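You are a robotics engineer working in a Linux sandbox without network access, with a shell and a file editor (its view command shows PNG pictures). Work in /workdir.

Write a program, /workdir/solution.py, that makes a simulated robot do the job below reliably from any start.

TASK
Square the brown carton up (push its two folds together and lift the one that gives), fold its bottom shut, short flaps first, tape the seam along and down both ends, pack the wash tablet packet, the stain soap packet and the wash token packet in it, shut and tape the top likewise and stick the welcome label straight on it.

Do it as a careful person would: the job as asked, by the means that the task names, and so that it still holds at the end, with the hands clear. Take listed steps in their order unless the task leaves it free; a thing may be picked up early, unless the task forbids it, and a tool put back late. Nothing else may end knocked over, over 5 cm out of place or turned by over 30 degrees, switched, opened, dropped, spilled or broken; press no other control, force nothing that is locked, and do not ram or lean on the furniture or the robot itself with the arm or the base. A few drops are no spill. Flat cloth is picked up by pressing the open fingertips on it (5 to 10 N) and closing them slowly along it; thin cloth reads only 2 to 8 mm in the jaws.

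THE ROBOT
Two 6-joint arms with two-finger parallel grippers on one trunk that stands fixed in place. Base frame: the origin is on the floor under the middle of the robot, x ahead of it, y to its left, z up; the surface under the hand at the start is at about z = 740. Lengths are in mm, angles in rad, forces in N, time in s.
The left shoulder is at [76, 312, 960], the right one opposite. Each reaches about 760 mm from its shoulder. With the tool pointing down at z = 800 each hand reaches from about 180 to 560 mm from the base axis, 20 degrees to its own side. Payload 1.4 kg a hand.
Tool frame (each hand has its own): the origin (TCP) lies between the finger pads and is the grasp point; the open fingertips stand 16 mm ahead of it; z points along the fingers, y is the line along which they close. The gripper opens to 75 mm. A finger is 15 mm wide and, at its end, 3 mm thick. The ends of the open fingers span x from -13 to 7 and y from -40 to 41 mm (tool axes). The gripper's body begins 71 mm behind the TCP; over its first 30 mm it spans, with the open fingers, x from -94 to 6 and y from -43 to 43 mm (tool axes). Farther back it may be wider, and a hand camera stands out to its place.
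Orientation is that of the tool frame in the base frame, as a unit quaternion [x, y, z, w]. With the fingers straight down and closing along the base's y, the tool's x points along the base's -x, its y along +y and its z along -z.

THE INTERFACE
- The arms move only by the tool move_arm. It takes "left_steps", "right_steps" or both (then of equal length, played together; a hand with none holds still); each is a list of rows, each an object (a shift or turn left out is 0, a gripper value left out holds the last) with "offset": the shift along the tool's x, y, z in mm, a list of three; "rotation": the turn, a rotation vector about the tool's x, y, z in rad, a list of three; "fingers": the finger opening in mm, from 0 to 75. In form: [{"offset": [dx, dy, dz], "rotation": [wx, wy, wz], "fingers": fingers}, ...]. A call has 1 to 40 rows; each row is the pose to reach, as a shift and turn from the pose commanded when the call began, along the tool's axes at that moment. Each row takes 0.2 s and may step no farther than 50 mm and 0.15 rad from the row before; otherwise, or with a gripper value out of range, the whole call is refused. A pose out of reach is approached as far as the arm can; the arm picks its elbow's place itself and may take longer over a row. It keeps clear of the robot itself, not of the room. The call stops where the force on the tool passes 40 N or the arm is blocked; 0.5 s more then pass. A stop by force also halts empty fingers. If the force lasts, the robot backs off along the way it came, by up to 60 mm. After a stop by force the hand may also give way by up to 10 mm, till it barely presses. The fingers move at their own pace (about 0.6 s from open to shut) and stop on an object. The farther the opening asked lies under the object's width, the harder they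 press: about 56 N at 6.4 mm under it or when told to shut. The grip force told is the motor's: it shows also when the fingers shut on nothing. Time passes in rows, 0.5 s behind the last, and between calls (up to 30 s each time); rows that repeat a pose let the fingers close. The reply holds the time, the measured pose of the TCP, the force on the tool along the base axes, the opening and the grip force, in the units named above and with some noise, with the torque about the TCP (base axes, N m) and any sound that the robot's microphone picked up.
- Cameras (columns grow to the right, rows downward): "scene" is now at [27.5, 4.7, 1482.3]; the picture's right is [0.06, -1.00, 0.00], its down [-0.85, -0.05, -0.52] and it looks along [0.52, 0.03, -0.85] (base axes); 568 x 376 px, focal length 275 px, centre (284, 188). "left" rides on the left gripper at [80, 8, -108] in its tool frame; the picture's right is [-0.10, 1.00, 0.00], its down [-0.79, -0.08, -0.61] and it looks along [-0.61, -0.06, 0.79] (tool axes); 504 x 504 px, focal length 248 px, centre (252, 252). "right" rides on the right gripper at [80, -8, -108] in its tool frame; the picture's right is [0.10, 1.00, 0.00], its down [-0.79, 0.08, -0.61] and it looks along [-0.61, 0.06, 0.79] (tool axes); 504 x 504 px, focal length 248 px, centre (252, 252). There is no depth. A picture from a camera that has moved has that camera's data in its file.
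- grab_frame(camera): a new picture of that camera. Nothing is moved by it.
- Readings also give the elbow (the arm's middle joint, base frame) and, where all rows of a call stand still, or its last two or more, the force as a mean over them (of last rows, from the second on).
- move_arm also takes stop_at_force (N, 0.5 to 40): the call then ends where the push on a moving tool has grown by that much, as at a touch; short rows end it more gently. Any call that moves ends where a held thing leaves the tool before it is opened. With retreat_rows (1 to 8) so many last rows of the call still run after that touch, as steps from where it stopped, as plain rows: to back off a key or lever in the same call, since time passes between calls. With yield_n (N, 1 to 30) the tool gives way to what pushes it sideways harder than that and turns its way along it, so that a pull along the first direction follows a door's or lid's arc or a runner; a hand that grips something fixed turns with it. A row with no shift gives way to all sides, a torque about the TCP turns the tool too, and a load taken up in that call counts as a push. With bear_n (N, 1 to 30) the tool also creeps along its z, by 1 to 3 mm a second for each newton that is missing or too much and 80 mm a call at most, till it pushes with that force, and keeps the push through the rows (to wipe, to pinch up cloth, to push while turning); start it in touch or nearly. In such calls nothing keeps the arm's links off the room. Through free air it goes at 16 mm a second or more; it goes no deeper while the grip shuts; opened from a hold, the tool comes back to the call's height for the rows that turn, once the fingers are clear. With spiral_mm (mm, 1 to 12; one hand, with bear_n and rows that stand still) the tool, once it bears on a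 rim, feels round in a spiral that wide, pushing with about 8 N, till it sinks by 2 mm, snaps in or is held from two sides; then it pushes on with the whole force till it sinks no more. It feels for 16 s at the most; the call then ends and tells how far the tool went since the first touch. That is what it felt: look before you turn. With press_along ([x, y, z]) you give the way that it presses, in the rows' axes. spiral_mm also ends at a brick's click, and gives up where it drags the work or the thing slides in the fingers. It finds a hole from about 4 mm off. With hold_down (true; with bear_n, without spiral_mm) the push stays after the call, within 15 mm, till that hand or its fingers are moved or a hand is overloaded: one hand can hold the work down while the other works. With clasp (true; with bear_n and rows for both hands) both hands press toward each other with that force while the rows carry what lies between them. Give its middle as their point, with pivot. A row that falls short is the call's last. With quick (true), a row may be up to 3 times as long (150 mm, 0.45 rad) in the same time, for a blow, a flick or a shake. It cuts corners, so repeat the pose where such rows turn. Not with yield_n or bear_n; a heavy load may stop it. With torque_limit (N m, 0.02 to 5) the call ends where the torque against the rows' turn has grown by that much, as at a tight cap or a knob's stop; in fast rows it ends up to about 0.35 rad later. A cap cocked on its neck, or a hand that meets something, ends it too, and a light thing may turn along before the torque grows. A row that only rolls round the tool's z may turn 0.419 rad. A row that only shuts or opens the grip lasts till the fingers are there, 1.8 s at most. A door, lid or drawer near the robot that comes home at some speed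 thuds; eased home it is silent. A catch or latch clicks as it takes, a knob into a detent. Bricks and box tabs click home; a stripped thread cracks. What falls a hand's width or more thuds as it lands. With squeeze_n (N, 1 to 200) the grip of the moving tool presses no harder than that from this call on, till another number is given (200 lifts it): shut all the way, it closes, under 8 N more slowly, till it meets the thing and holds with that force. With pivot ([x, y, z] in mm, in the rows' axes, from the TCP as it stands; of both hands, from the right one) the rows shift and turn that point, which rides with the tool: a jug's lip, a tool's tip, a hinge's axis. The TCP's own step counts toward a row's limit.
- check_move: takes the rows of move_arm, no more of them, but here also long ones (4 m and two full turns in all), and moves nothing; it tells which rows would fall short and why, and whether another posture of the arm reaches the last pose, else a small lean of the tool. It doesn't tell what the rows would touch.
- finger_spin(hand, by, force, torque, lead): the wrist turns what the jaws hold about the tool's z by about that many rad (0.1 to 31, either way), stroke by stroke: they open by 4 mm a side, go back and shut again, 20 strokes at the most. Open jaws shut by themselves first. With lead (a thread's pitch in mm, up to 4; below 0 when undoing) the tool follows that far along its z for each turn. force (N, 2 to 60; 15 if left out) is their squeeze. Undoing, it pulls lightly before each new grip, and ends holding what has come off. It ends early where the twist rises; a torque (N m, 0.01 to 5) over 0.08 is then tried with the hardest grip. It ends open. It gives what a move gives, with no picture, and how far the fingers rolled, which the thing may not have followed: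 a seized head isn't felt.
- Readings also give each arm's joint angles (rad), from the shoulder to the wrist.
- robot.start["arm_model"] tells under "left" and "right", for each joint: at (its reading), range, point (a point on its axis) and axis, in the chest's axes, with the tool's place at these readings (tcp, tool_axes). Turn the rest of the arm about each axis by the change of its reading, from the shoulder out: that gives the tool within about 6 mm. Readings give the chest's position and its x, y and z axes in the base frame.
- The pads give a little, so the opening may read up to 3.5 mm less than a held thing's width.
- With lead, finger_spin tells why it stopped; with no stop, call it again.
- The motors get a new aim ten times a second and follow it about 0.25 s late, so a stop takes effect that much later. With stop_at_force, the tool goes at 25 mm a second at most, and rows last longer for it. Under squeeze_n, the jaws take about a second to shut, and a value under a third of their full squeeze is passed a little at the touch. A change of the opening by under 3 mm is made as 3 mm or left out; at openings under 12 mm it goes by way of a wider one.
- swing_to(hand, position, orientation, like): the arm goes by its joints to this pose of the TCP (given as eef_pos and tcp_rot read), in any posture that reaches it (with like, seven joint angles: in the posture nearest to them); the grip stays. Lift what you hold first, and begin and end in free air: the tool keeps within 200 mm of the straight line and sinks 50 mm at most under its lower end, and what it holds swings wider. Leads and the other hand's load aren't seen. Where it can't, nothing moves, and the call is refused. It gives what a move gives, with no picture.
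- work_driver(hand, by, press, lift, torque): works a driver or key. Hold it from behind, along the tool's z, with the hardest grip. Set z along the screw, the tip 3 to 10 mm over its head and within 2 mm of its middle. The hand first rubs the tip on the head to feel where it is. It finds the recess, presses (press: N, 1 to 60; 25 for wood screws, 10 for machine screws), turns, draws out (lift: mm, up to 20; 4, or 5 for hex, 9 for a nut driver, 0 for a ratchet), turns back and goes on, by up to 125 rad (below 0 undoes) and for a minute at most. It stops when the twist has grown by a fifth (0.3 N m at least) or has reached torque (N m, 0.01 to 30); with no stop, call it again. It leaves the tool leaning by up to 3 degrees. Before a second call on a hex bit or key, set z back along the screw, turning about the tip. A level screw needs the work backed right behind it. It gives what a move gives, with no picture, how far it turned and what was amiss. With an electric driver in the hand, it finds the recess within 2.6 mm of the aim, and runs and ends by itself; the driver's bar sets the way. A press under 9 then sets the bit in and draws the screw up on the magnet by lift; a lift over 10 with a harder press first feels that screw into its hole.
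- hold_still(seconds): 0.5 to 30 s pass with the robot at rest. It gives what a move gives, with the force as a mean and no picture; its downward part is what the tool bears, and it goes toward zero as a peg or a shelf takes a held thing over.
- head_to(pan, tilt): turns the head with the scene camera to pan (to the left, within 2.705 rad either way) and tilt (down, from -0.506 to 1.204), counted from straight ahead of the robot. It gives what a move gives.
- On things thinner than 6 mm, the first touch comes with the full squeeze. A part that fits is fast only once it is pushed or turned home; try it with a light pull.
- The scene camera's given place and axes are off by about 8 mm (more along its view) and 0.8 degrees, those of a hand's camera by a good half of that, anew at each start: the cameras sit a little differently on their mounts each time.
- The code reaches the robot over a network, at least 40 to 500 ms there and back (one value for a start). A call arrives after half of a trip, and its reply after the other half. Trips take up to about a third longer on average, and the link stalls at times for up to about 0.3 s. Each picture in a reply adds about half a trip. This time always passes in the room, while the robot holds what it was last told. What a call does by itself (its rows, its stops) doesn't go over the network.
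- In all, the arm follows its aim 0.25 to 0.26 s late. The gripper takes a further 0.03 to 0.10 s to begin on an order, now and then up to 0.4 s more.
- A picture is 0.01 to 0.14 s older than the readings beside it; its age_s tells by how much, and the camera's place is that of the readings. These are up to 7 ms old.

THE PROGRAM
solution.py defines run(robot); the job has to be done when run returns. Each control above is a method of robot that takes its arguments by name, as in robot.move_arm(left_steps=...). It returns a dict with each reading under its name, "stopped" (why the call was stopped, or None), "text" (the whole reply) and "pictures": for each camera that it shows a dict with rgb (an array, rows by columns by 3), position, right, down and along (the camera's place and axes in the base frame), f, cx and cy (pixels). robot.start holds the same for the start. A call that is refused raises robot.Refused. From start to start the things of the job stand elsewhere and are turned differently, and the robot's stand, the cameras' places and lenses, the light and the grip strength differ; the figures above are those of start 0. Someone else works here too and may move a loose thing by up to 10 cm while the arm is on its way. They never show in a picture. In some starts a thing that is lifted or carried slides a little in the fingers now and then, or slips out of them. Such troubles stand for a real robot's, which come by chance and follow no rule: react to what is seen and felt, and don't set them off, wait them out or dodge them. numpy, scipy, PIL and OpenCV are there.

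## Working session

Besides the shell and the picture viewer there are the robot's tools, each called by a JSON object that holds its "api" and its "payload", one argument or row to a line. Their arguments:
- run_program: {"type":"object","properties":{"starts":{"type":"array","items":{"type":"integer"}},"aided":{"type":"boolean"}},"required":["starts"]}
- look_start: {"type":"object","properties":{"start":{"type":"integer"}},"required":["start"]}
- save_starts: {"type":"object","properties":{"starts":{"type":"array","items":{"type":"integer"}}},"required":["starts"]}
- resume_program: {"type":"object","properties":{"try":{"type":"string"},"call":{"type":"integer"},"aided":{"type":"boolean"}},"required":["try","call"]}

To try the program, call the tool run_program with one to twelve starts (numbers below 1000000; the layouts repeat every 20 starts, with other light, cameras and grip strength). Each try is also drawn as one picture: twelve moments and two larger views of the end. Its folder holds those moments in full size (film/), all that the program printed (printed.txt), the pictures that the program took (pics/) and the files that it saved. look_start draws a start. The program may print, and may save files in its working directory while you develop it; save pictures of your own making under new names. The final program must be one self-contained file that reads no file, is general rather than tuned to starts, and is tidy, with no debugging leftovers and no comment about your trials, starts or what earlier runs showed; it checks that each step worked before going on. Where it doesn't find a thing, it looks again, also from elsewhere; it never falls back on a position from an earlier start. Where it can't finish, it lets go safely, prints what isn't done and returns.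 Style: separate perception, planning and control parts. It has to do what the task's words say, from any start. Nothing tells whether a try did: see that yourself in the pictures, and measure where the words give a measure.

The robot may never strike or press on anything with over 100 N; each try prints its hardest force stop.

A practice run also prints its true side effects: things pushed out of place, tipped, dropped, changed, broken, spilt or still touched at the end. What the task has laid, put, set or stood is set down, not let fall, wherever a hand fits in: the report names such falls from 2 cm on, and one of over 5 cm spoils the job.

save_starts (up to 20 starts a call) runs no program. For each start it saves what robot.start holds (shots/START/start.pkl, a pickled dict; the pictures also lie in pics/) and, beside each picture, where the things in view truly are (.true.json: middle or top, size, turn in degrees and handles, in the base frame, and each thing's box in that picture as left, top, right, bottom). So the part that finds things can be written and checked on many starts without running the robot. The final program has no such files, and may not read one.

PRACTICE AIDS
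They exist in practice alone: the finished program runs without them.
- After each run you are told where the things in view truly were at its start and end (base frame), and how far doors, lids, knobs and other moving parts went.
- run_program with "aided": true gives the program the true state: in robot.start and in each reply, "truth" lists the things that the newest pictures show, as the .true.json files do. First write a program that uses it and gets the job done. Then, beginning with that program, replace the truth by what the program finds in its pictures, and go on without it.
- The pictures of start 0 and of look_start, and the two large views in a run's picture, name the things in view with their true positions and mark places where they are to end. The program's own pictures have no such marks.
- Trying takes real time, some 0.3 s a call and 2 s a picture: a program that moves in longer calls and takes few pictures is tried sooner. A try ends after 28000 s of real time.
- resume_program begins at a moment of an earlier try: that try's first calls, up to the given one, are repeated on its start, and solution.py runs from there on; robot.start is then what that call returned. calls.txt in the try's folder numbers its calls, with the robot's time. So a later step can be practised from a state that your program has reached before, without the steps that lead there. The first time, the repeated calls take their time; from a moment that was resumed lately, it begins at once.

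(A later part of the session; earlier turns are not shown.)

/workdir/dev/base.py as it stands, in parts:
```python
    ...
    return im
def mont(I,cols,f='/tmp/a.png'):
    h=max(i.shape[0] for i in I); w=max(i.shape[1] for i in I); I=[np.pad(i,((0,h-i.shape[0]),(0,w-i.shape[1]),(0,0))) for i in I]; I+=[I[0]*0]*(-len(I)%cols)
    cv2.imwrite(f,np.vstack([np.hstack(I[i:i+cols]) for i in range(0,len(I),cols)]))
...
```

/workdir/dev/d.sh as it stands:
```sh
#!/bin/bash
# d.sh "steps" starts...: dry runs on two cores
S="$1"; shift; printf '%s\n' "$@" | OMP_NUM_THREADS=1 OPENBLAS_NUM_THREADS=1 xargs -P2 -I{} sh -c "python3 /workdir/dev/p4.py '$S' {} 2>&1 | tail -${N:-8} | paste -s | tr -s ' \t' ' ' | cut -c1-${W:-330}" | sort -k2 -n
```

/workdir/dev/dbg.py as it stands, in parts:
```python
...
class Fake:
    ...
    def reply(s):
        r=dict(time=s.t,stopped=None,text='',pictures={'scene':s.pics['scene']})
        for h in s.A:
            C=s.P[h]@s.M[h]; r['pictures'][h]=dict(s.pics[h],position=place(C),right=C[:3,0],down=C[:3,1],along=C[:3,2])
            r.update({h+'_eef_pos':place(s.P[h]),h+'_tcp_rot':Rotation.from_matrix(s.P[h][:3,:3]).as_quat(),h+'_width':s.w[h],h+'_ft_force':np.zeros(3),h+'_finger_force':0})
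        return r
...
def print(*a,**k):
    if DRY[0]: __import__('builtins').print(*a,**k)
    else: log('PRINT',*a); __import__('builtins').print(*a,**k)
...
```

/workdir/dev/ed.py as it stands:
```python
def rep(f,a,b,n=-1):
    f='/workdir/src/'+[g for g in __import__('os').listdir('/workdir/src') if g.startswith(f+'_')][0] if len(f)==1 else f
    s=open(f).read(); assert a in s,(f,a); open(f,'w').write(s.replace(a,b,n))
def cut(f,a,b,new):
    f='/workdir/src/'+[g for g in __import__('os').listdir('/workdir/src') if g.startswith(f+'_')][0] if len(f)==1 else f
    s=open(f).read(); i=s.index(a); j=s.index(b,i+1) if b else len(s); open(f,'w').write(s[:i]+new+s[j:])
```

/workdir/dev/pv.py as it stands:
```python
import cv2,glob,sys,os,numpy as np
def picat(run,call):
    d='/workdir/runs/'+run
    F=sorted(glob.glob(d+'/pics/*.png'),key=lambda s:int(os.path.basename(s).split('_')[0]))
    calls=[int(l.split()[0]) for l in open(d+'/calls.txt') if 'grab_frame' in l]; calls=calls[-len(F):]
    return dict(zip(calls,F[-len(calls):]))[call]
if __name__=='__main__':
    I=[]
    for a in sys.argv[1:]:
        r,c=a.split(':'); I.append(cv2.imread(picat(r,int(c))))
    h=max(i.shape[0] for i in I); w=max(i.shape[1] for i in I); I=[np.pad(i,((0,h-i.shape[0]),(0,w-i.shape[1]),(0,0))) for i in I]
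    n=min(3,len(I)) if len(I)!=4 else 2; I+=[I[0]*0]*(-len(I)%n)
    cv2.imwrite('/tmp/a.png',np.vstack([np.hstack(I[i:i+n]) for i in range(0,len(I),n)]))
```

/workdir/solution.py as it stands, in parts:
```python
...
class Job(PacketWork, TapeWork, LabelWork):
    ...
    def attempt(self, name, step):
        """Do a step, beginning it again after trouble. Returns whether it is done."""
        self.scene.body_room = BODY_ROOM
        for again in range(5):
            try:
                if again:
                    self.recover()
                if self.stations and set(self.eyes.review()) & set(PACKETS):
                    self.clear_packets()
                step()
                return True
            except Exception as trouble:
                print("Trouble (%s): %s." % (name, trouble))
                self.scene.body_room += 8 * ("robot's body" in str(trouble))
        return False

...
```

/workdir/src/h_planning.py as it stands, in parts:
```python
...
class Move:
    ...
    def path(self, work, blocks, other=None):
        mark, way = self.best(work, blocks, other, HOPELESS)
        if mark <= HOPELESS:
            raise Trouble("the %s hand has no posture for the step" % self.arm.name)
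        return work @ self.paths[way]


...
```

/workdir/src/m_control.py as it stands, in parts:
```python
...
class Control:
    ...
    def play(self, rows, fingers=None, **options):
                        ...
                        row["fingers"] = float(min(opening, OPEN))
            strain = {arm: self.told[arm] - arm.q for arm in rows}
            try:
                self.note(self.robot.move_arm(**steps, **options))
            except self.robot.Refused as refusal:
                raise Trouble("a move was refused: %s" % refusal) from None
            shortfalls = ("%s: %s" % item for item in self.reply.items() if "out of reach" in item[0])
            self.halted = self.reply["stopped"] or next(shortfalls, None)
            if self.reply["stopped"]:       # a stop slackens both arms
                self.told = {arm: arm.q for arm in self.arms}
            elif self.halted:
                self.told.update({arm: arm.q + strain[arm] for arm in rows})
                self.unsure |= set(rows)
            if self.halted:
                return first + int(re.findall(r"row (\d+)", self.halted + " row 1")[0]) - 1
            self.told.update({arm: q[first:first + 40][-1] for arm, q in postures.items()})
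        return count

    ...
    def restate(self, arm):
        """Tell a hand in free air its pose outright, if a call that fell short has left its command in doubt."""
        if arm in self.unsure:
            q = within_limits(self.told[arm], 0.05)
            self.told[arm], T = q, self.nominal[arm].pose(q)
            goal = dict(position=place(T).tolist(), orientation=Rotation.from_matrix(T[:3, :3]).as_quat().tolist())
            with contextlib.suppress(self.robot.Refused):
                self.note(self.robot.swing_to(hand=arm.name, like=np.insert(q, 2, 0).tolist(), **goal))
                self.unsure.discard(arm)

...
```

```bash
cd /workdir/dev; python3 - <<'E'
from ed import *
rep('m','''            if self.reply["stopped"]:       # a stop slackens both arms
                self.told = {arm: arm.q for arm in self.arms}
''','''            if self.reply["stopped"]:       # a stop slackens both arms, and a loaded one gives way after it
                self.told = {arm: arm.q for arm in self.arms}
                self.unsure |= {arm for arm in self.arms if arm.holding or "left the tool" not in self.halted}
''')
rep('m','if a call that fell short has left its command in doubt','if a call that ended early has left its command in doubt')
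import cv2,glob
f=sorted(glob.glob('/workdir/runs/135_start122/pics/*scene.png'))[-1]; im=cv2.imread(f)[90:290,170:400]; cv2.imwrite('/tmp/a.png',cv2.resize(im,None,fx=3,fy=3,interpolation=cv2.INTER_CUBIC))
E
cat ../src/s_carton.py
```

```text
BENT = 35 * DEG        # a long flap that leans in this far can be pressed flat from above


class CartonWork(Worker):
    """Squaring, turning and folding the carton."""
    fold_height = 5.8       # over the table: the fingertip has to meet the fold's edge, neither under nor over it

    def slide(self, goal, load):
        """Press on the flat or shut carton with both hands and slide it to a place, or some of the way."""
        carton = self.carton

        def plan(pose):
            route = slide_route(carton, pose, goal, self.around(carton), self.scene.table)
            route = route[:max(3, np.searchsorted(np.maximum.accumulate(gap_between(pose, route)[1]), 50 * DEG))]
            moves = max(sliding_moves(self.arms, carton, route), key=lambda pair: self.mark(pair, HERE, carton))
            return self.ways(moves, HERE, carton)

        paths = self.approach(carton, plan)
        self.control.follow(part(paths, 1), 10)
        self.control.follow({arm: dragging(arm, path[1:-1], load) for arm, path in paths.items()}, 10)
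        self.control.lift(self.arms)
        self.scene.poses[carton] = ridden(self.scene.poses[carton], paths, 1, -2)
        self.eyes.confirm(carton, self.arms)

    def slide_flat(self):
        """Slide the flat carton to where both hands can get at its folds."""
        carton, goal = self.carton, self.stations.flat
        for _ in range(6):
            pose = self.scene.poses[carton]
            near = np.less(gap_between(pose, goal), (45, 0.2)).all()
            if near and self.mark(squaring_moves(self.arms), pose, carton) > 0:
                return
            self.slide(goal, 6)

    def square_up(self):
        """Open the flat carton into a tube."""
        for _ in range(7):
            if self.carton.flat():
                self.slide_flat()
            if self.carton.shape[0] >= 58 * DEG:
                return
            self.lift_fold()
            self.eyes.tell_stance(flat_or_open)
        raise Trouble("the carton does not open")

    def lift_fold(self):
        """Push the two folds together, lift the one that gives, and take it so far over that the tube stays open."""
        carton, control, (left, right) = self.carton, self.control, self.arms
        corner = carton.shape[0]
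        paths = self.approach(carton, lambda pose: self.ways(squaring_moves(self.arms, corner), pose, carton))
        pose, angles, lifting = self.scene.poses[carton], squaring_angles(corner), Contact(right)
        outward, hinge = pose[:3, 0], carry(pose, [(LONG - SHORT * np.cos(corner)) / 2, 0, 0])
        control.follow(part(paths, 1), 10)
        control.follow({arm: arm.pressing(path[1], -3 * EZ) for arm, path in paths.items()}, 6)
        bar = shift(0, 0, left.tip()[2] - TABLE) @ paths[left][3]
        arc = shift(0, 0, right.tip()[2] - TABLE + self.fold_height - 3) @ paths[right][3:]
        barring = shift(14 * -outward + 3 * EZ) @ bar, shift(3 * EZ) @ bar, *[left.pressing(bar, -3 * EZ)] * 3
        for held, gap in zip(barring, (14, 10, 6, 2, -5)):
            control.follow({left: held, right: lifting.command(shift(gap * outward) @ arc[0])}, 6)
            lifting.learn(0.8 * (gap > 0))

        def push(k, force, rise=0.0, step=8.0):
            slope = min(angles[k], 90 * DEG) / 2.5
            inward = -np.cos(slope) * outward - np.sin(slope) * EZ
            control.follow({left: left.pressing(bar, 0.7 * force * outward - 4 * EZ),
                            right: lifting.command(shift(0, 0, rise) @ arc[k], force * inward)}, step)
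            lifting.learn(0.6 if angles[k] < 40 * DEG else 0.2)

        def overshot():
            return np.hypot((right.tip() - hinge) @ outward, right.tip()[2] - TABLE) < SHORT - 16

        def start_opening():
            """Lift the fold of the flat carton under a hard push; the folds come nearer to each other only if it opens.

            Returns by how much higher the fingertip should meet the fold if it does not.
            """
            for force in (3, 6, 9):
                push(0, force)
            if overshot():
                return -2.5
            shut = self.span()
            for force, rise in ((12, 4), (13, 12), (14, 22)):
                push(0, force, rise)
            for force in (14, 20):
                push(1, force)
                push(2, 9)
                if self.span() < shut - 3:
                    return -1.5 * overshot()
            return 2.0

        higher = start_opening() if carton.flat() else 0.0
        if higher:
            push(0, 6, 4)
            push(0, 0, 4)
            self.fold_height = np.clip(self.fold_height + higher, 1, 11)
        else:
            for k in range(3 if carton.flat() else 0, len(angles)):
                push(k, np.interp(angles[k], np.array([30, 45, 60]) * DEG, [9, 5, 4]))
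            for k in np.flatnonzero(angles > 70 * DEG)[-2::-1]:
                push(k, 0, step=12)
            carton.expect(corner=(75, 10))
        control.follow({arm: shift(-arm.side * 35 * outward + 25 * EZ) @ arm.pose() for arm in self.arms}, 10)
        self.scene.poses[carton] = pose @ shift(SHORT / 2 * (np.cos(carton.shape[0]) - np.cos(corner)), 0, 0)

    def clasping(self, start, goal, spin=0.0):
        """Each hand's mark and move for taking the carton from start to goal."""
        clasp = Clasp(self.carton, start, goal, spin)
        kinds = [clasp.holding_move] if spin else [clasp.holding_move, clasp.shoving_move]
        marked = [[(self.mark([move], HERE, self.carton), move) for move in (kind(arm) for kind in kinds)] for arm in self.arms]
        return zip(*(max(options, key=lambda option: option[0]) for options in marked))

    def clasp(self, goal, spin=0.0):
        """Take the carton between both hands to a place, spinning it about the line between them."""
        carton, control, openings = self.carton, self.control, {}

        def plan(pose):
            _, moves = self.clasping(pose, goal, spin)
            openings.update({move.arm: move.opening for move in moves})
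            return self.ways(moves, HERE, carton)

        def pressed(arm, which, force):
            tips = [place(paths[hand][which] @ TIP) for hand in (arm, arm.other)]
            return arm.pressing(paths[arm][which], force * unit(tips[1] - tips[0]) + EZ)

        def squeezing(which):
            return {arm: pressed(arm, which, squeeze) for arm in self.arms}

        paths = self.approach(carton, plan, openings)
        give = max(gap_between(pressed(arm, np.s_[:], 9), path)[0].max() for arm, path in paths.items())
        squeeze = 9 if spin else 9 * min(1, 45 / give)      # the robot halts an arm that trails its command too far
        control.follow(part(paths, 1), 15)
        control.settle(part(paths, 1), 3)
        control.follow(part(paths, 2), 8)
        control.follow(squeezing(2), 4)
        span = self.span()
        for some in np.array_split(np.arange(3, len(paths[self.left]) - 3), 1 + int(spin)):
            control.follow(squeezing(some), 12, 0.08)
            if self.span() < span - 18:     # the fingertips have slipped off the walls
                control.follow({arm: shift(0, 0, np.array([0, 40])) @ shift(0, arm.side * 30, 0) @ path[some[-1]] for arm, path in paths.items()}, 10)
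                return
        control.follow(squeezing(-3), 5)
        control.follow(part(paths, np.s_[-3:-1]), 6)
        control.follow(part(paths, -1), 15)
        self.scene.poses[carton] = goal

    def shift_shut(self, goal):
        """Take the shut carton to a place, or as far toward it as the hands can turn it at once."""
        carton, pose = self.carton, self.scene.poses[self.carton]
        stages = blend(pose, nearest_like(goal, pose), np.array([1, 0.7, 0.5, 0.3]))
        marks = np.array([sorted(next(self.clasping(pose, stage))) for stage in stages])
        best = np.minimum(marks, [0.0, 0.3]).sum(1).argmax()        # one hand with a good hold is enough
        if marks[best, 0] > HOPELESS:
            self.clasp(stages[best])
            self.eyes.confirm(carton, self.arms)

    def stand_up(self):
        """Tip the open tube so that its bottom flaps point up."""
        if self.carton.stance == "lying":
            self.square_up()
            self.tip_up()
        self.eyes.tell_stance(open_tube)
        if self.carton.stance == "lying":
            raise Trouble("the carton did not stand up")

    def tip_up(self):
        """Lift the lying tube by its near upper flap, over its far edge, until it stands."""
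        carton, control, station = self.carton, self.control, self.stations.crosswise["on flaps"]

        def move(pose, arm, goal):
            return tipping_move(arm, carton, tipped(carton, facing_right(pose), goal))

        def mark(way):
            detour = gap_between(way[1], station)[0]
            return self.mark([move(self.scene.poses[carton], *way)], HERE, carton) - detour / 300

        nearer = min(station[0, 3] - 315, inside(self.scene.table, place(station)) - 50)
        goals = shift(np.linspace(0, -nearer, 3), 0, 0) @ station
        arm, goal = max(itertools.product(self.arms, goals), key=mark)
        path = self.approach(carton, lambda pose: self.ways([move(pose, arm, goal)], HERE, carton), 44)[arm]
        level = np.flatnonzero(gap_between(path[0], path)[1] < 0.1)[-1]
        control.settle({arm: path[0]})
        control.follow({arm: path[1]}, 10)
        control.settle({arm: path[1]})
        control.grip([arm], 20)
        control.follow({arm: path[2:level + 1]}, 8)
        control.grip([arm], 0, squeeze_n=200)
        carton.stance, carton.shape[0], self.scene.poses[carton] = "on flaps", np.pi - carton.shape[0], goal
        control.follow({arm: path[level:-1]}, 10, 0.06)
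        control.grip([arm], 50)
        control.follow({arm: path[-1]})

    def turn_over(self):
        """Stand the carton on its taped bottom; if it slips in the hands, it may come to rest on an end wall first."""
        carton, station = self.carton, self.stations.flipping

        def ease(pose):
            return min(next(self.clasping(pose, nearest_like(station, pose), spin)))

        for _ in range(4):
            self.eyes.tell_stance(half_shut)
            if carton.stance == "on bottom":
                return
            spin = np.pi if carton.stance == "on flaps" else np.pi / 2
            for slack in (0.1, 0.3, 0.6, 1.0):
                if ease(self.scene.poses[carton]) > ease(station) - slack:
                    break
                self.shift_shut(station)
            self.clasp(nearest_like(station, self.scene.poses[carton]), spin)
        raise Trouble("the carton does not turn over")

    def turn_by_flap(self, goal):
        """Take the carton to a place by one of its upright long flaps."""
        carton, control = self.carton, self.control

        def plan(pose):
            route = slide_route(carton, pose, nearest_like(goal, pose), self.around(carton), self.scene.table)
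            moves = [flap_carrying_move(arm, carton, route) for arm in self.arms]
            return self.ways([max(moves, key=lambda move: self.mark([move], HERE, carton))], HERE, carton)

        (arm, path), = self.approach(carton, plan, 50).items()
        control.follow({arm: path[1]}, 12)
        control.settle({arm: path[1]})
        control.grip([arm], 0, squeeze_n=200)
        control.follow({arm: shift(0, 0, 3) @ path[1:-1]}, 12, 0.08)
        control.settle({arm: path[-2]})
        control.grip([arm], 50)
        control.follow({arm: path[-1]})
        self.scene.poses[carton] = path[-2] @ inv(path[1]) @ self.scene.poses[carton]
        self.eyes.locate(carton)

    def bring(self, goal, moves, facing):
        """See to it that the standing carton is near a station and that some moves can be done on it."""
        carton = self.carton
        for _ in range(4):
            pose = self.scene.poses[carton]
            distance, angle = gap_between(pose, nearest_like(goal, pose))
            if distance < 40 and angle < 0.15 and (self.mark(moves, facing(pose) @ carton.middle(), carton)
                                                   > self.mark(moves, goal @ carton.middle(), carton) - 0.25):
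                return
            if carton.shape[[1, 3]].max() < 20 * DEG:
                self.turn_by_flap(goal)
            else:
                self.shift_shut(goal)

    def crosswise(self):
        stance = self.carton.stance
        self.bring(self.stations.crosswise[stance], crosswise_moves(self.arms, stance), facing_right)

    def true_up(self):
        """Make the standing tube square, so that its short flaps fit between the long walls."""
        carton, control = self.carton, self.control

        def plan(pose):
            route = blend(facing_right(pose), self.stations.crosswise[carton.stance], np.linspace(0, 1, 4))
            return self.ways(truing_moves(self.arms, route, np.linspace(carton.shape[0], past_square, 4)), HERE, carton)

        for _ in range(4):
            skew = np.pi / 2 - carton.shape[0]
            if abs(skew) < 5.5 * DEG:
                return
            past_square = np.pi / 2 + np.clip(skew, -10 * DEG, 10 * DEG)
            paths = self.approach(carton, plan, 50)
            control.follow(part(paths, 1), 12)
            control.settle(part(paths, 1))
            control.grip(self.arms, 0, squeeze_n=200)
            control.follow(part(paths, np.s_[2:-1]), 10, 0.08)
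            control.settle(part(paths, -2), 2.5)
            control.grip(self.arms, 50)
            control.follow(part(paths, -1))
            self.scene.poses[carton] = nearest_like(self.stations.crosswise[carton.stance], self.scene.poses[carton])
            carton.expect(corner=(90, 8))
            self.eyes.locate(carton)

    def lengthwise(self):
        self.bring(self.stations.lengthwise[self.carton.stance], closing_moves(self.arms), facing_ahead)

    def fold_shut(self):
        """Fold the upper flaps in, the short ones first; each of them only if it still stands."""
        carton = self.carton
        if carton.shape[[2, 4]].min() < 45 * DEG:
            self.crosswise()
            if carton.stance == "on flaps":
                self.true_up()
            self.fold_short_flaps()
        for arm in self.arms:
            self.lengthwise()
            if carton.shape[self.long_flap(arm)] < BENT:
                self.fold_long_flap(arm)

    def long_flap(self, arm):
        """The number in the carton's shape of the long flap on a hand's side."""
        return 1 if arm.side * self.scene.poses[self.carton][0, 0] > 0 else 3

    def fold_short_flaps(self):
        """Fold both short flaps in and pinch them to their walls, so that they spring back no higher than level."""
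        carton, control = self.carton, self.control
        paths = self.approach_carton(short_flap_moves(self.arms), facing_right, 60)
        left_way = facing_right(self.scene.poses[carton])[:3, 0] * -1

        def deep(inset, up=0.0):
            return {arm: shift(arm.side * (18 - inset) * left_way + up * EZ) @ path[-1] for arm, path in paths.items()}

        control.follow(part(paths, 1), 10)
        control.settle(part(paths, 1), 3)
        control.follow(part(paths, np.s_[2:]), 6)
        control.follow(deep(10, -6), 2, fingers=dict.fromkeys(self.arms, (60, 40)), squeeze_n=15)
        control.follow(deep(3, -10), 2, fingers=dict.fromkeys(self.arms, (40, 30)))
        for opening in (18, 11, 32):
            control.grip(self.arms, opening)
        control.follow(deep(15), 4, fingers=dict.fromkeys(self.arms, (32, 55)), squeeze_n=200)
        control.follow(deep(15, 70), 8)
        control.follow(deep(15, 125), 15)
        carton.expect(corner=(89, 3), long=(0, 4), short=(90, 12))
        self.eyes.locate(carton)
        if not short_flaps_in(self.eyes.views[0], facing_right(self.scene.poses[carton]) @ carton.middle()):
            carton.expect(short=(0, 20))
            raise Trouble("a short flap has not stayed down")

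    def fold_long_flap(self, arm):
        """Bend the long flap on a hand's side deep in; it springs back about half way."""
        carton, control = self.carton, self.control
        paths = self.approach_carton(long_flap_moves(arm), facing_ahead)
        push, back, work = paths[arm], paths[arm.other], facing_ahead(self.scene.poses[carton]) @ carton.middle()
        outward, hinge = arm.side * work[:3, 1], carry(work, [0, arm.side * (SHORT + BOARD) / 2, LONG_HINGE])
        control.follow({arm: push[1], arm.other: blend(back[0], back[1], 0.9)}, 10)
        control.settle({arm: push[1], arm.other: back[1]}, 3)
        force, backing = 2.5, 1.0
        for _ in range(30):     # each hand pushes only square to the card, so that it does not slide on it
            inward, up = (hinge - arm.tip()) @ outward, (arm.tip() - hinge)[2]
            angle = np.arctan2(inward, up) + 12 * DEG
            if angle > 99 * DEG or force > 11:
                break
            way, along = -np.cos(angle) * outward - np.sin(angle) * EZ, np.cos(angle) * EZ - np.sin(angle) * outward
            tip = hinge + np.clip(np.hypot(inward, up), np.interp(angle, [55 * DEG, 95 * DEG], [53, 44]), 55) * along
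            hand = moved_to(blend(push[1], push[-1], np.clip(angle / (90 * DEG), 0, 1)), tip) @ inv(TIP)
            control.follow({arm: arm.pressing(hand, force * way),
                            arm.other: arm.other.pressing(back[1], (backing + 1.2 * force * np.cos(angle)) * outward - EZ)}, 7)
            force = max(force + 0.13 * (tip - arm.tip()) @ way, 0)
            backing += 0.1 * (place(back[1] @ TIP) - arm.other.tip()) @ outward
        control.follow({arm: shift(0, 0, 4) @ arm.pose(), arm.other: back[0]}, 8)
        control.follow({arm: [shift(y * outward + z * EZ) @ push[-1] for y, z in ((3, 25), (21, 55), (48, 85))]}, 10)
        flap = self.long_flap(arm)
        carton.shape[flap], carton.doubt[flap] = 48 * DEG, 10 * DEG
        self.eyes.confirm(carton, self.arms)
        if self.gauge_long_flap(arm) < BENT:
            raise Trouble("a long flap has not stayed bent")

    def gauge_long_flap(self, arm):
        """Note how far the latest pictures show the long flap on a hand's side to be folded."""
        carton, flap = self.carton, self.long_flap(arm)
        behind = self.scene.outlines([carton])
        carton.shape[flap] = long_flap_fold(self.eyes.views, carton, self.scene.poses[carton], flap, behind)
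        return carton.shape[flap]


def ridden(pose, paths, first, last):
    """Where a thing gets to that lies under the fingertips of both hands while they go along their paths."""
    def line(k):
        a, b = (place(path[k] @ TIP) for path in paths.values())
        return frame((a + b) / 2, EZ, b - a)
    return line(last) @ inv(line(first)) @ pose
```

View /tmp/a.png

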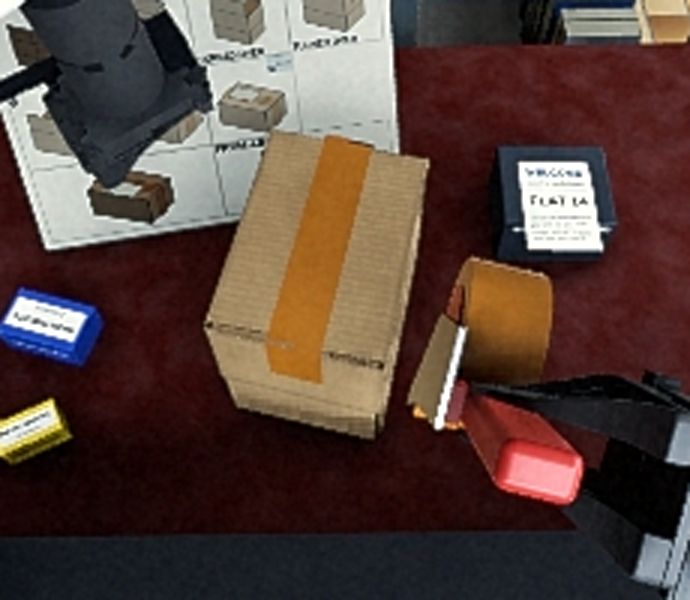

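```bash
cd /workdir/dev; python3 tidy.py; python3 lint.py ../solution.py; cat ../src/v_label.py; sed -n 288,322p ../src/i_moves.py; cat ../runs/123_start125/printed.txt; cat ../runs/1[12]*/printed.txt | grep -h "^Trouble" | cut -c1-110 | sort | uniq -c | sort -rn | head -30
```

```text
3081 lines; left long:
unused outline {'change'}
unused reshape {'change'}
unused carry_low {'pose'}
unused drag_packet {'pose'}
never used run
['    r, g, b = np.moveaxis(np.log(rgb + 12), -1, 0)', '    return np.dstack([tone(rgb), 0.6 * np.log(np.maximum(rgb[..., 0] - rgb[..., 1], 0) + 12)])', 'def flat_or_open(views, table, behind, last):']
class LabelWork(CartonWork):
    """Putting the label on the shut carton."""
    roll = None             # of the right hand about its fingers, from the feeder to the carton
    amend = np.eye(4)       # of the pinch, after the fingers have missed the label or caught its feeder
    label_place = None      # on the carton, once the label has been laid there

    def stick_label(self):
        if self.label_place is None or self.label_on_feeder():
            if not self.right.holding:
                self.place_for_label()
                self.peel_label(self.roll)
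            self.lay_label(self.roll)
        self.smooth_label()

    def place_for_label(self):
        """Slide the carton to where a hand that has peeled the label off can lay it on."""
        carton, poses = self.carton, self.scene.poses
        spot, self.roll = labelling_spot(self.arms, carton, self.scene)
        for _ in range(5):
            goal = nearest_like(spot, poses[carton])
            if np.less(gap_between(poses[carton], goal), (20, 0.1)).all():
                break
            self.slide(goal, 9)
        if label_spot(self.arms, poses[carton] @ carton.middle(), self.roll, self.around(carton))[0] <= HOPELESS:
            raise Trouble("the carton is not where the label can be laid on it")

    def peel_label(self, roll):
        """Pinch the label's end, led by the hand's own camera, and draw it off the feeder."""
        control, arm = self.control, self.right
        path = self.approach(LABEL, lambda pose: self.ways([peeling_move(arm, roll)], pose, LABEL), LABEL_OPENING)[arm]
        label = self.scene.poses[LABEL]
        path = self.amend @ inv(label) @ path
        for pose in path[:2]:
            control.follow({arm: label @ pose}, 8)
            seen = sighted(control.view(arm), FEEDER, label)
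            label = label if seen is None else seen
            control.settle({arm: label @ pose}, 1.2)
        lifting = label @ blend(path[1], path[2], np.linspace(0.2, 1, 5)) @ inv(label @ path[1])
        control.play({arm: lifting @ control.aim(arm)}, {arm: (LABEL_OPENING, 6)}, squeeze_n=200)
        control.follow({arm: label @ path[2]}, 5, fingers={arm: 6})
        control.grip([arm], 0)
        if arm.width > 1.5:
            control.grip([arm], LABEL_OPENING)
            self.amend = shift(0, -3, 3) @ self.amend
            raise Trouble("the fingers have caught the feeder")
        control.follow({arm: label @ path[3:]}, 8)
        arm.holding, arm.grip = PEELED, label_pinch(BITE - LABEL.size[1] / 2, 0, -DROOP, roll)
        if self.label_on_feeder():
            arm.holding, self.amend = None, shift(0, 4, 0) @ self.amend
            raise Trouble("the label has stayed on its feeder")

    def label_on_feeder(self):
        self.eyes.stand_back(rest_pose)
        return colour_share([self.control.view()], carry(self.scene.poses[LABEL], LABEL_FACE), ["white"]) > 0.5

    def lay_label(self, roll):
        """Lay the label on the carton, and pin it there with the left hand while the right one lets go."""
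        carton, control, (left, right) = self.carton, self.control, self.arms
        on_carton = []

        def plan(pose):
            best = label_spot(self.arms, pose @ carton.middle(), roll, self.around(carton))[1]
            on_carton.append(inv(pose) @ best)
            return self.ways([laying_move(right, roll)], best, carton)

        path = self.approach(carton, plan, None)[right]
        spot = self.scene.poses[carton] @ on_carton[-1]
        pin = pinning_move(left).path(spot, self.around(carton), letting_go(right, path))
        control.settle({right: path[0]})
        right.holding, self.label_place = None, on_carton[-1]
        control.follow({right: control.corrected(right, path[1])}, 6)
        control.follow({right: path[2:6]}, 5)
        control.travel(left, pin[0], 0)
        try:
            control.follow({left: dabs(left, pin[1:-1], 7)[:-1]}, 8)
        except Trouble:         # only the last press is needed for letting go
            control.lift([left], 15)
            control.follow({left: dabs(left, pin[-2:-1], 7)[:-1]}, 8)
        control.follow({right: shift(0, 0, 5) @ path[5]}, 3, fingers={right: (0, 12)})
        control.follow({right: path[6]}, 5)
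        control.lift([left], 45)

    def find_label(self):
        """The label's pose on the carton."""
        carton, scene = self.carton, self.scene
        self.eyes.locate(carton)
        spot = scene.poses[carton] @ self.label_place
        top = bounds(carton).carried(scene.poses[carton]).corners()[:, :2]
        found = find(self.eyes.views, PEELED, top, scene.outlines([carton]), spot)
        if found is None or colour_share(self.eyes.views, carry(found[0], LABEL_FACE), ["white"]) < 0.3:
            raise Trouble("the label is not on the carton")
        return found[0]

    def smooth_label(self):
        """Press the whole label down, from its middle outward, and see that it lies straight."""
        arm, control = self.left, self.control
        spots = [(x, y, 0) for x in (0, -26, 26) for y in np.linspace(49, -49, 7)]
        path = dabbing_move(arm, spots).path(self.find_label(), self.around(self.carton), arm.other.balls())
        control.travel(arm, path[0], 0)
        control.follow({arm: np.r_[dabs(arm, path[1:-1], 7), path[-1:]]}, 8)
        askew = wrap(yaw_of(self.find_label()) - yaw_of(self.scene.poses[self.carton]), np.pi / 2)
        if abs(askew) > 8 * DEG:
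            print("The label lies %.0f degrees askew." % abs(askew / DEG))


def dabs(arm, poses, force):
    """Commands that press the fingertips down at one pose after the other."""
    above, pressed = shift(0, 0, 12) @ poses, arm.pressing(poses, -force * EZ)
    return np.stack([above, above, pressed, pressed, pressed, above], 1).reshape(-1, 4, 4)


def peeling_move(arm, roll):
    """Get the jaws round the label's overhanging end, lift that end until it lies along them, and draw it off."""
    slope, = grid(np.arange(15, 56, 5))
    end, free = -LABEL.size[1] / 2, STIFF_END - BITE
    around = label_pinch(end + BITE, -1, slope, roll)
    shut = label_pinch(end + STIFF_END - free * np.cos(slope * DEG), free * np.sin(slope * DEG), slope, roll)
    paths = np.concatenate([around @ shift(0, 0, -45), around, shut, shift(0, [-5, -20], [45, 130]) @ shut], 1)
    return Move(arm, paths, (slope[:, 0] - 15) / 80, LABEL_OPENING, room=8)


# Where the label may go, in the carton's own frame: along the seam, on one half of the top.
LABEL_SPOTS = np.array([turn(EZ, end) @ shift(0, side * 33, LONG_HINGE + 2) @ inv(ACROSS) for end in (0, np.pi) for side in (1, -1)])


def laying_move(arm, roll):
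    """Set the label's free end down and swing round that end until all lies; then draw the finger from under it."""
    slope, = grid([33, 40, 48])
    free, angle = LABEL.size[1] - BITE, ((slope + DROOP) * np.array([1, 1, 0.75, 0.5, 0.25, 0, 0])) * DEG
    y = LABEL.size[1] / 2 - free * np.cos(angle) - [0, 0, 0, 1, 2, 3, 36]
    z = free * np.sin(angle) + [30, 2, 2, 3, 4, 5, 18]
    return Move(arm, label_pinch(y, z, slope, roll), (slope[:, 0] - 33) / 60, 12, room=2)


def dabbing_move(arm, spots):
    """Press shut fingers on some spots of the label."""
    hands, tilts = orientations(-EZ, 40 * DEG, rolls=12)
    return Move(arm, hovering(shift(np.array(spots, float)) @ hands[:, None] @ inv(TIP), 45, 45), tilts / 2, room=10)


def pinning_move(arm):
    """Press the label down from its free end up to the fingers that hold it."""
    return dabbing_move(arm, [(0, 35, 0), (0, 12, 0), (0, -10, 0)])


def letting_go(arm, path):
Trouble (stick the label on): the label has stayed on its feeder.
Trouble (stick the label on): the fingers have caught the feeder.
Trouble (stick the label on): the fingers have caught the feeder.
Done.
     15 Trouble (make room): _upd() takes 3 positional arguments but 4 were given.
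      8 Trouble (stick the label on): the label is not on the carton.
      6 Trouble (turn the carton over): the left hand has no posture for the step.
      5 Trouble (square the carton up): a move ended early: left hand out of reach, approached as far as the arm can: 
      4 Trouble (square the carton up): a move ended early: right hand out of reach, approached as far as the arm can:
      4 Trouble (pack the wash token packet): too many indices for array: array is 1-dimensional, but 2 were indexed.
      4 Trouble (pack the wash token packet): the wash token packet is not to be found.
      4 Trouble (find the things): the tape gun is not to be found.
      3 Trouble (fold the top shut): a long flap has not stayed bent.
      2 Trouble (tape the top): the tape gun has slid in the fingers.
      2 Trouble (tape the bottom): the carton gave way under the tape gun.
      2 Trouble (stick the label on): the fingers have caught the feeder.
      2 Trouble (stick the label on): a move ended early: stopped in row 18 (left hand): the arm was blocked (hand on 
      2 Trouble (make room): the left hand has no posture for the step.
      1 Trouble (turn the carton over): a move ended early: right hand out of reach, approached as far as the arm can:
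      1 Trouble (tape the top): a move ended early: stopped in row 8 (right hand): the held thing left the tool; the c
      1 Trouble (tape the top): a move ended early: stopped in row 12 (right hand): the arm was blocked; the commanded
      1 Trouble (tape the bottom): the tape gun has slid in the fingers.
      1 Trouble (tape the bottom): the carton does not stay where it is seen.
      1 Trouble (tape the bottom): a move ended early: stopped in row 3 (right hand): the force on the tool passed its
      1 Trouble (tape the bottom): a move ended early: stopped in row 11 (right hand): the arm was blocked; the comman
      1 Trouble (tape the bottom): a move ended early: stopped in row 10 (right hand): the held thing left the tool; t
      1 Trouble (stick the label on): the label has stayed on its feeder.
      1 Trouble (stick the label on): a move ended early: stopped in row 9 (left hand): the force on the tool passed i
      1 Trouble (stick the label on): a move ended early: stopped in row 5 (left hand): the force on the tool passed i
      1 Trouble (stick the label on): a move ended early: stopped in row 38 (left hand): the force on the tool passed 
      1 Trouble (stick the label on): a move ended early: stopped in row 23 (left hand): the force on the tool passed 
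      1 Trouble (stick the label on): a move ended early: right hand out of reach, approached as far as the arm can: r
      1 Trouble (stand the carton up): the carton did not stand up.
      1 Trouble (pack the wash token packet): the wash token packet was missed.
```

```bash
cd /workdir/dev; python3 - <<'E'
import glob,os,cv2,numpy as np
from pv import picat
run='123_start125'; d='/workdir/runs/'+run
C=[(int(l.split()[0]),l.split()[3]) for l in open(d+'/calls.txt')]
G=[c for c,k in C if k=='grab_frame']
s=[(c,os.path.basename(picat(run,c))) for c in G[-52:]]
print(' '.join('%d:%s'%(c,f.split('_')[1][0]) for c,f in s))
E
```

```text
702:s 704:s 705:r 716:s 717:r 718:s 721:s 722:l 723:r 727:s 728:l 729:r 731:s 732:r 734:r 738:r 748:s 751:s 752:l 753:r 754:s 756:s 757:r 759:s 760:r 762:r 766:r 777:s 778:l 779:r 780:s 782:s 783:r 785:r 790:r 801:s 802:l 803:r 804:s 806:s 807:r 809:r 812:r 822:s 824:s 825:r 839:s 840:l 841:r 853:s 854:l 855:r
```

```bash
cd /workdir/dev; python3 pv.py 123_start125:738 123_start125:766 123_start125:790 123_start125:812 123_start125:748 123_start125:855
```

```text
(no output)
```

View /tmp/a.png

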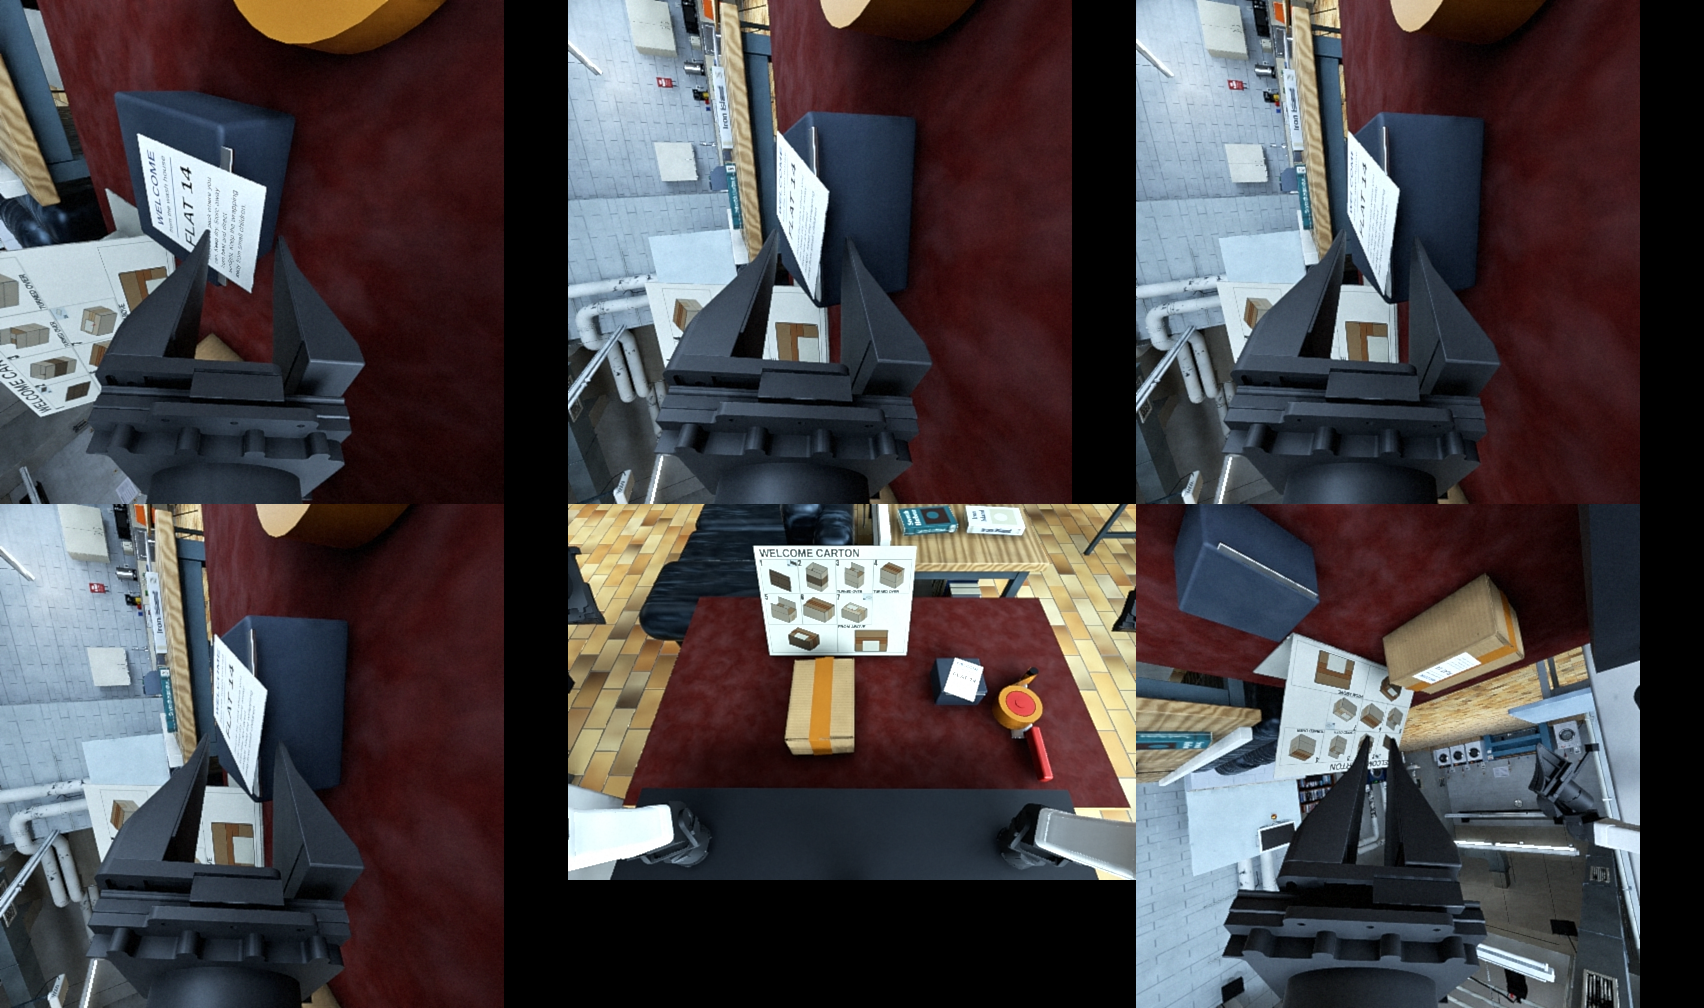

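```bash
cd /workdir/dev; python3 - <<'E'
from ed import *
rep('w','for again in range(5):','for again in range(7):')
E
N=3 W=200 ./d.sh 20 10 12; python3 tidy.py >/dev/null; python3 lint.py ../solution.py | head; cp ../solution.py ../solution_136.py
```

```text
 gun [ 433 -402 7] [ 470 -425 52] FAIL stick the label on the label is not on the carton find_label<smooth_label<stick_label<<module> calls 426
 gun [ 501 -535 -4] [ 470 -550 41] FAIL stick the label on the label is not on the carton find_label<smooth_label<stick_label<<module> calls 444
unused outline {'change'}
unused reshape {'change'}
unused carry_low {'pose'}
unused drag_packet {'pose'}
never used run
['    r, g, b = np.moveaxis(np.log(rgb + 12), -1, 0)', '    return np.dstack([tone(rgb), 0.6 * np.log(np.maximum(rgb[..., 0] - rgb[..., 1], 0) + 12)])', 'def flat_or_open(views, table, behind, last):']
```

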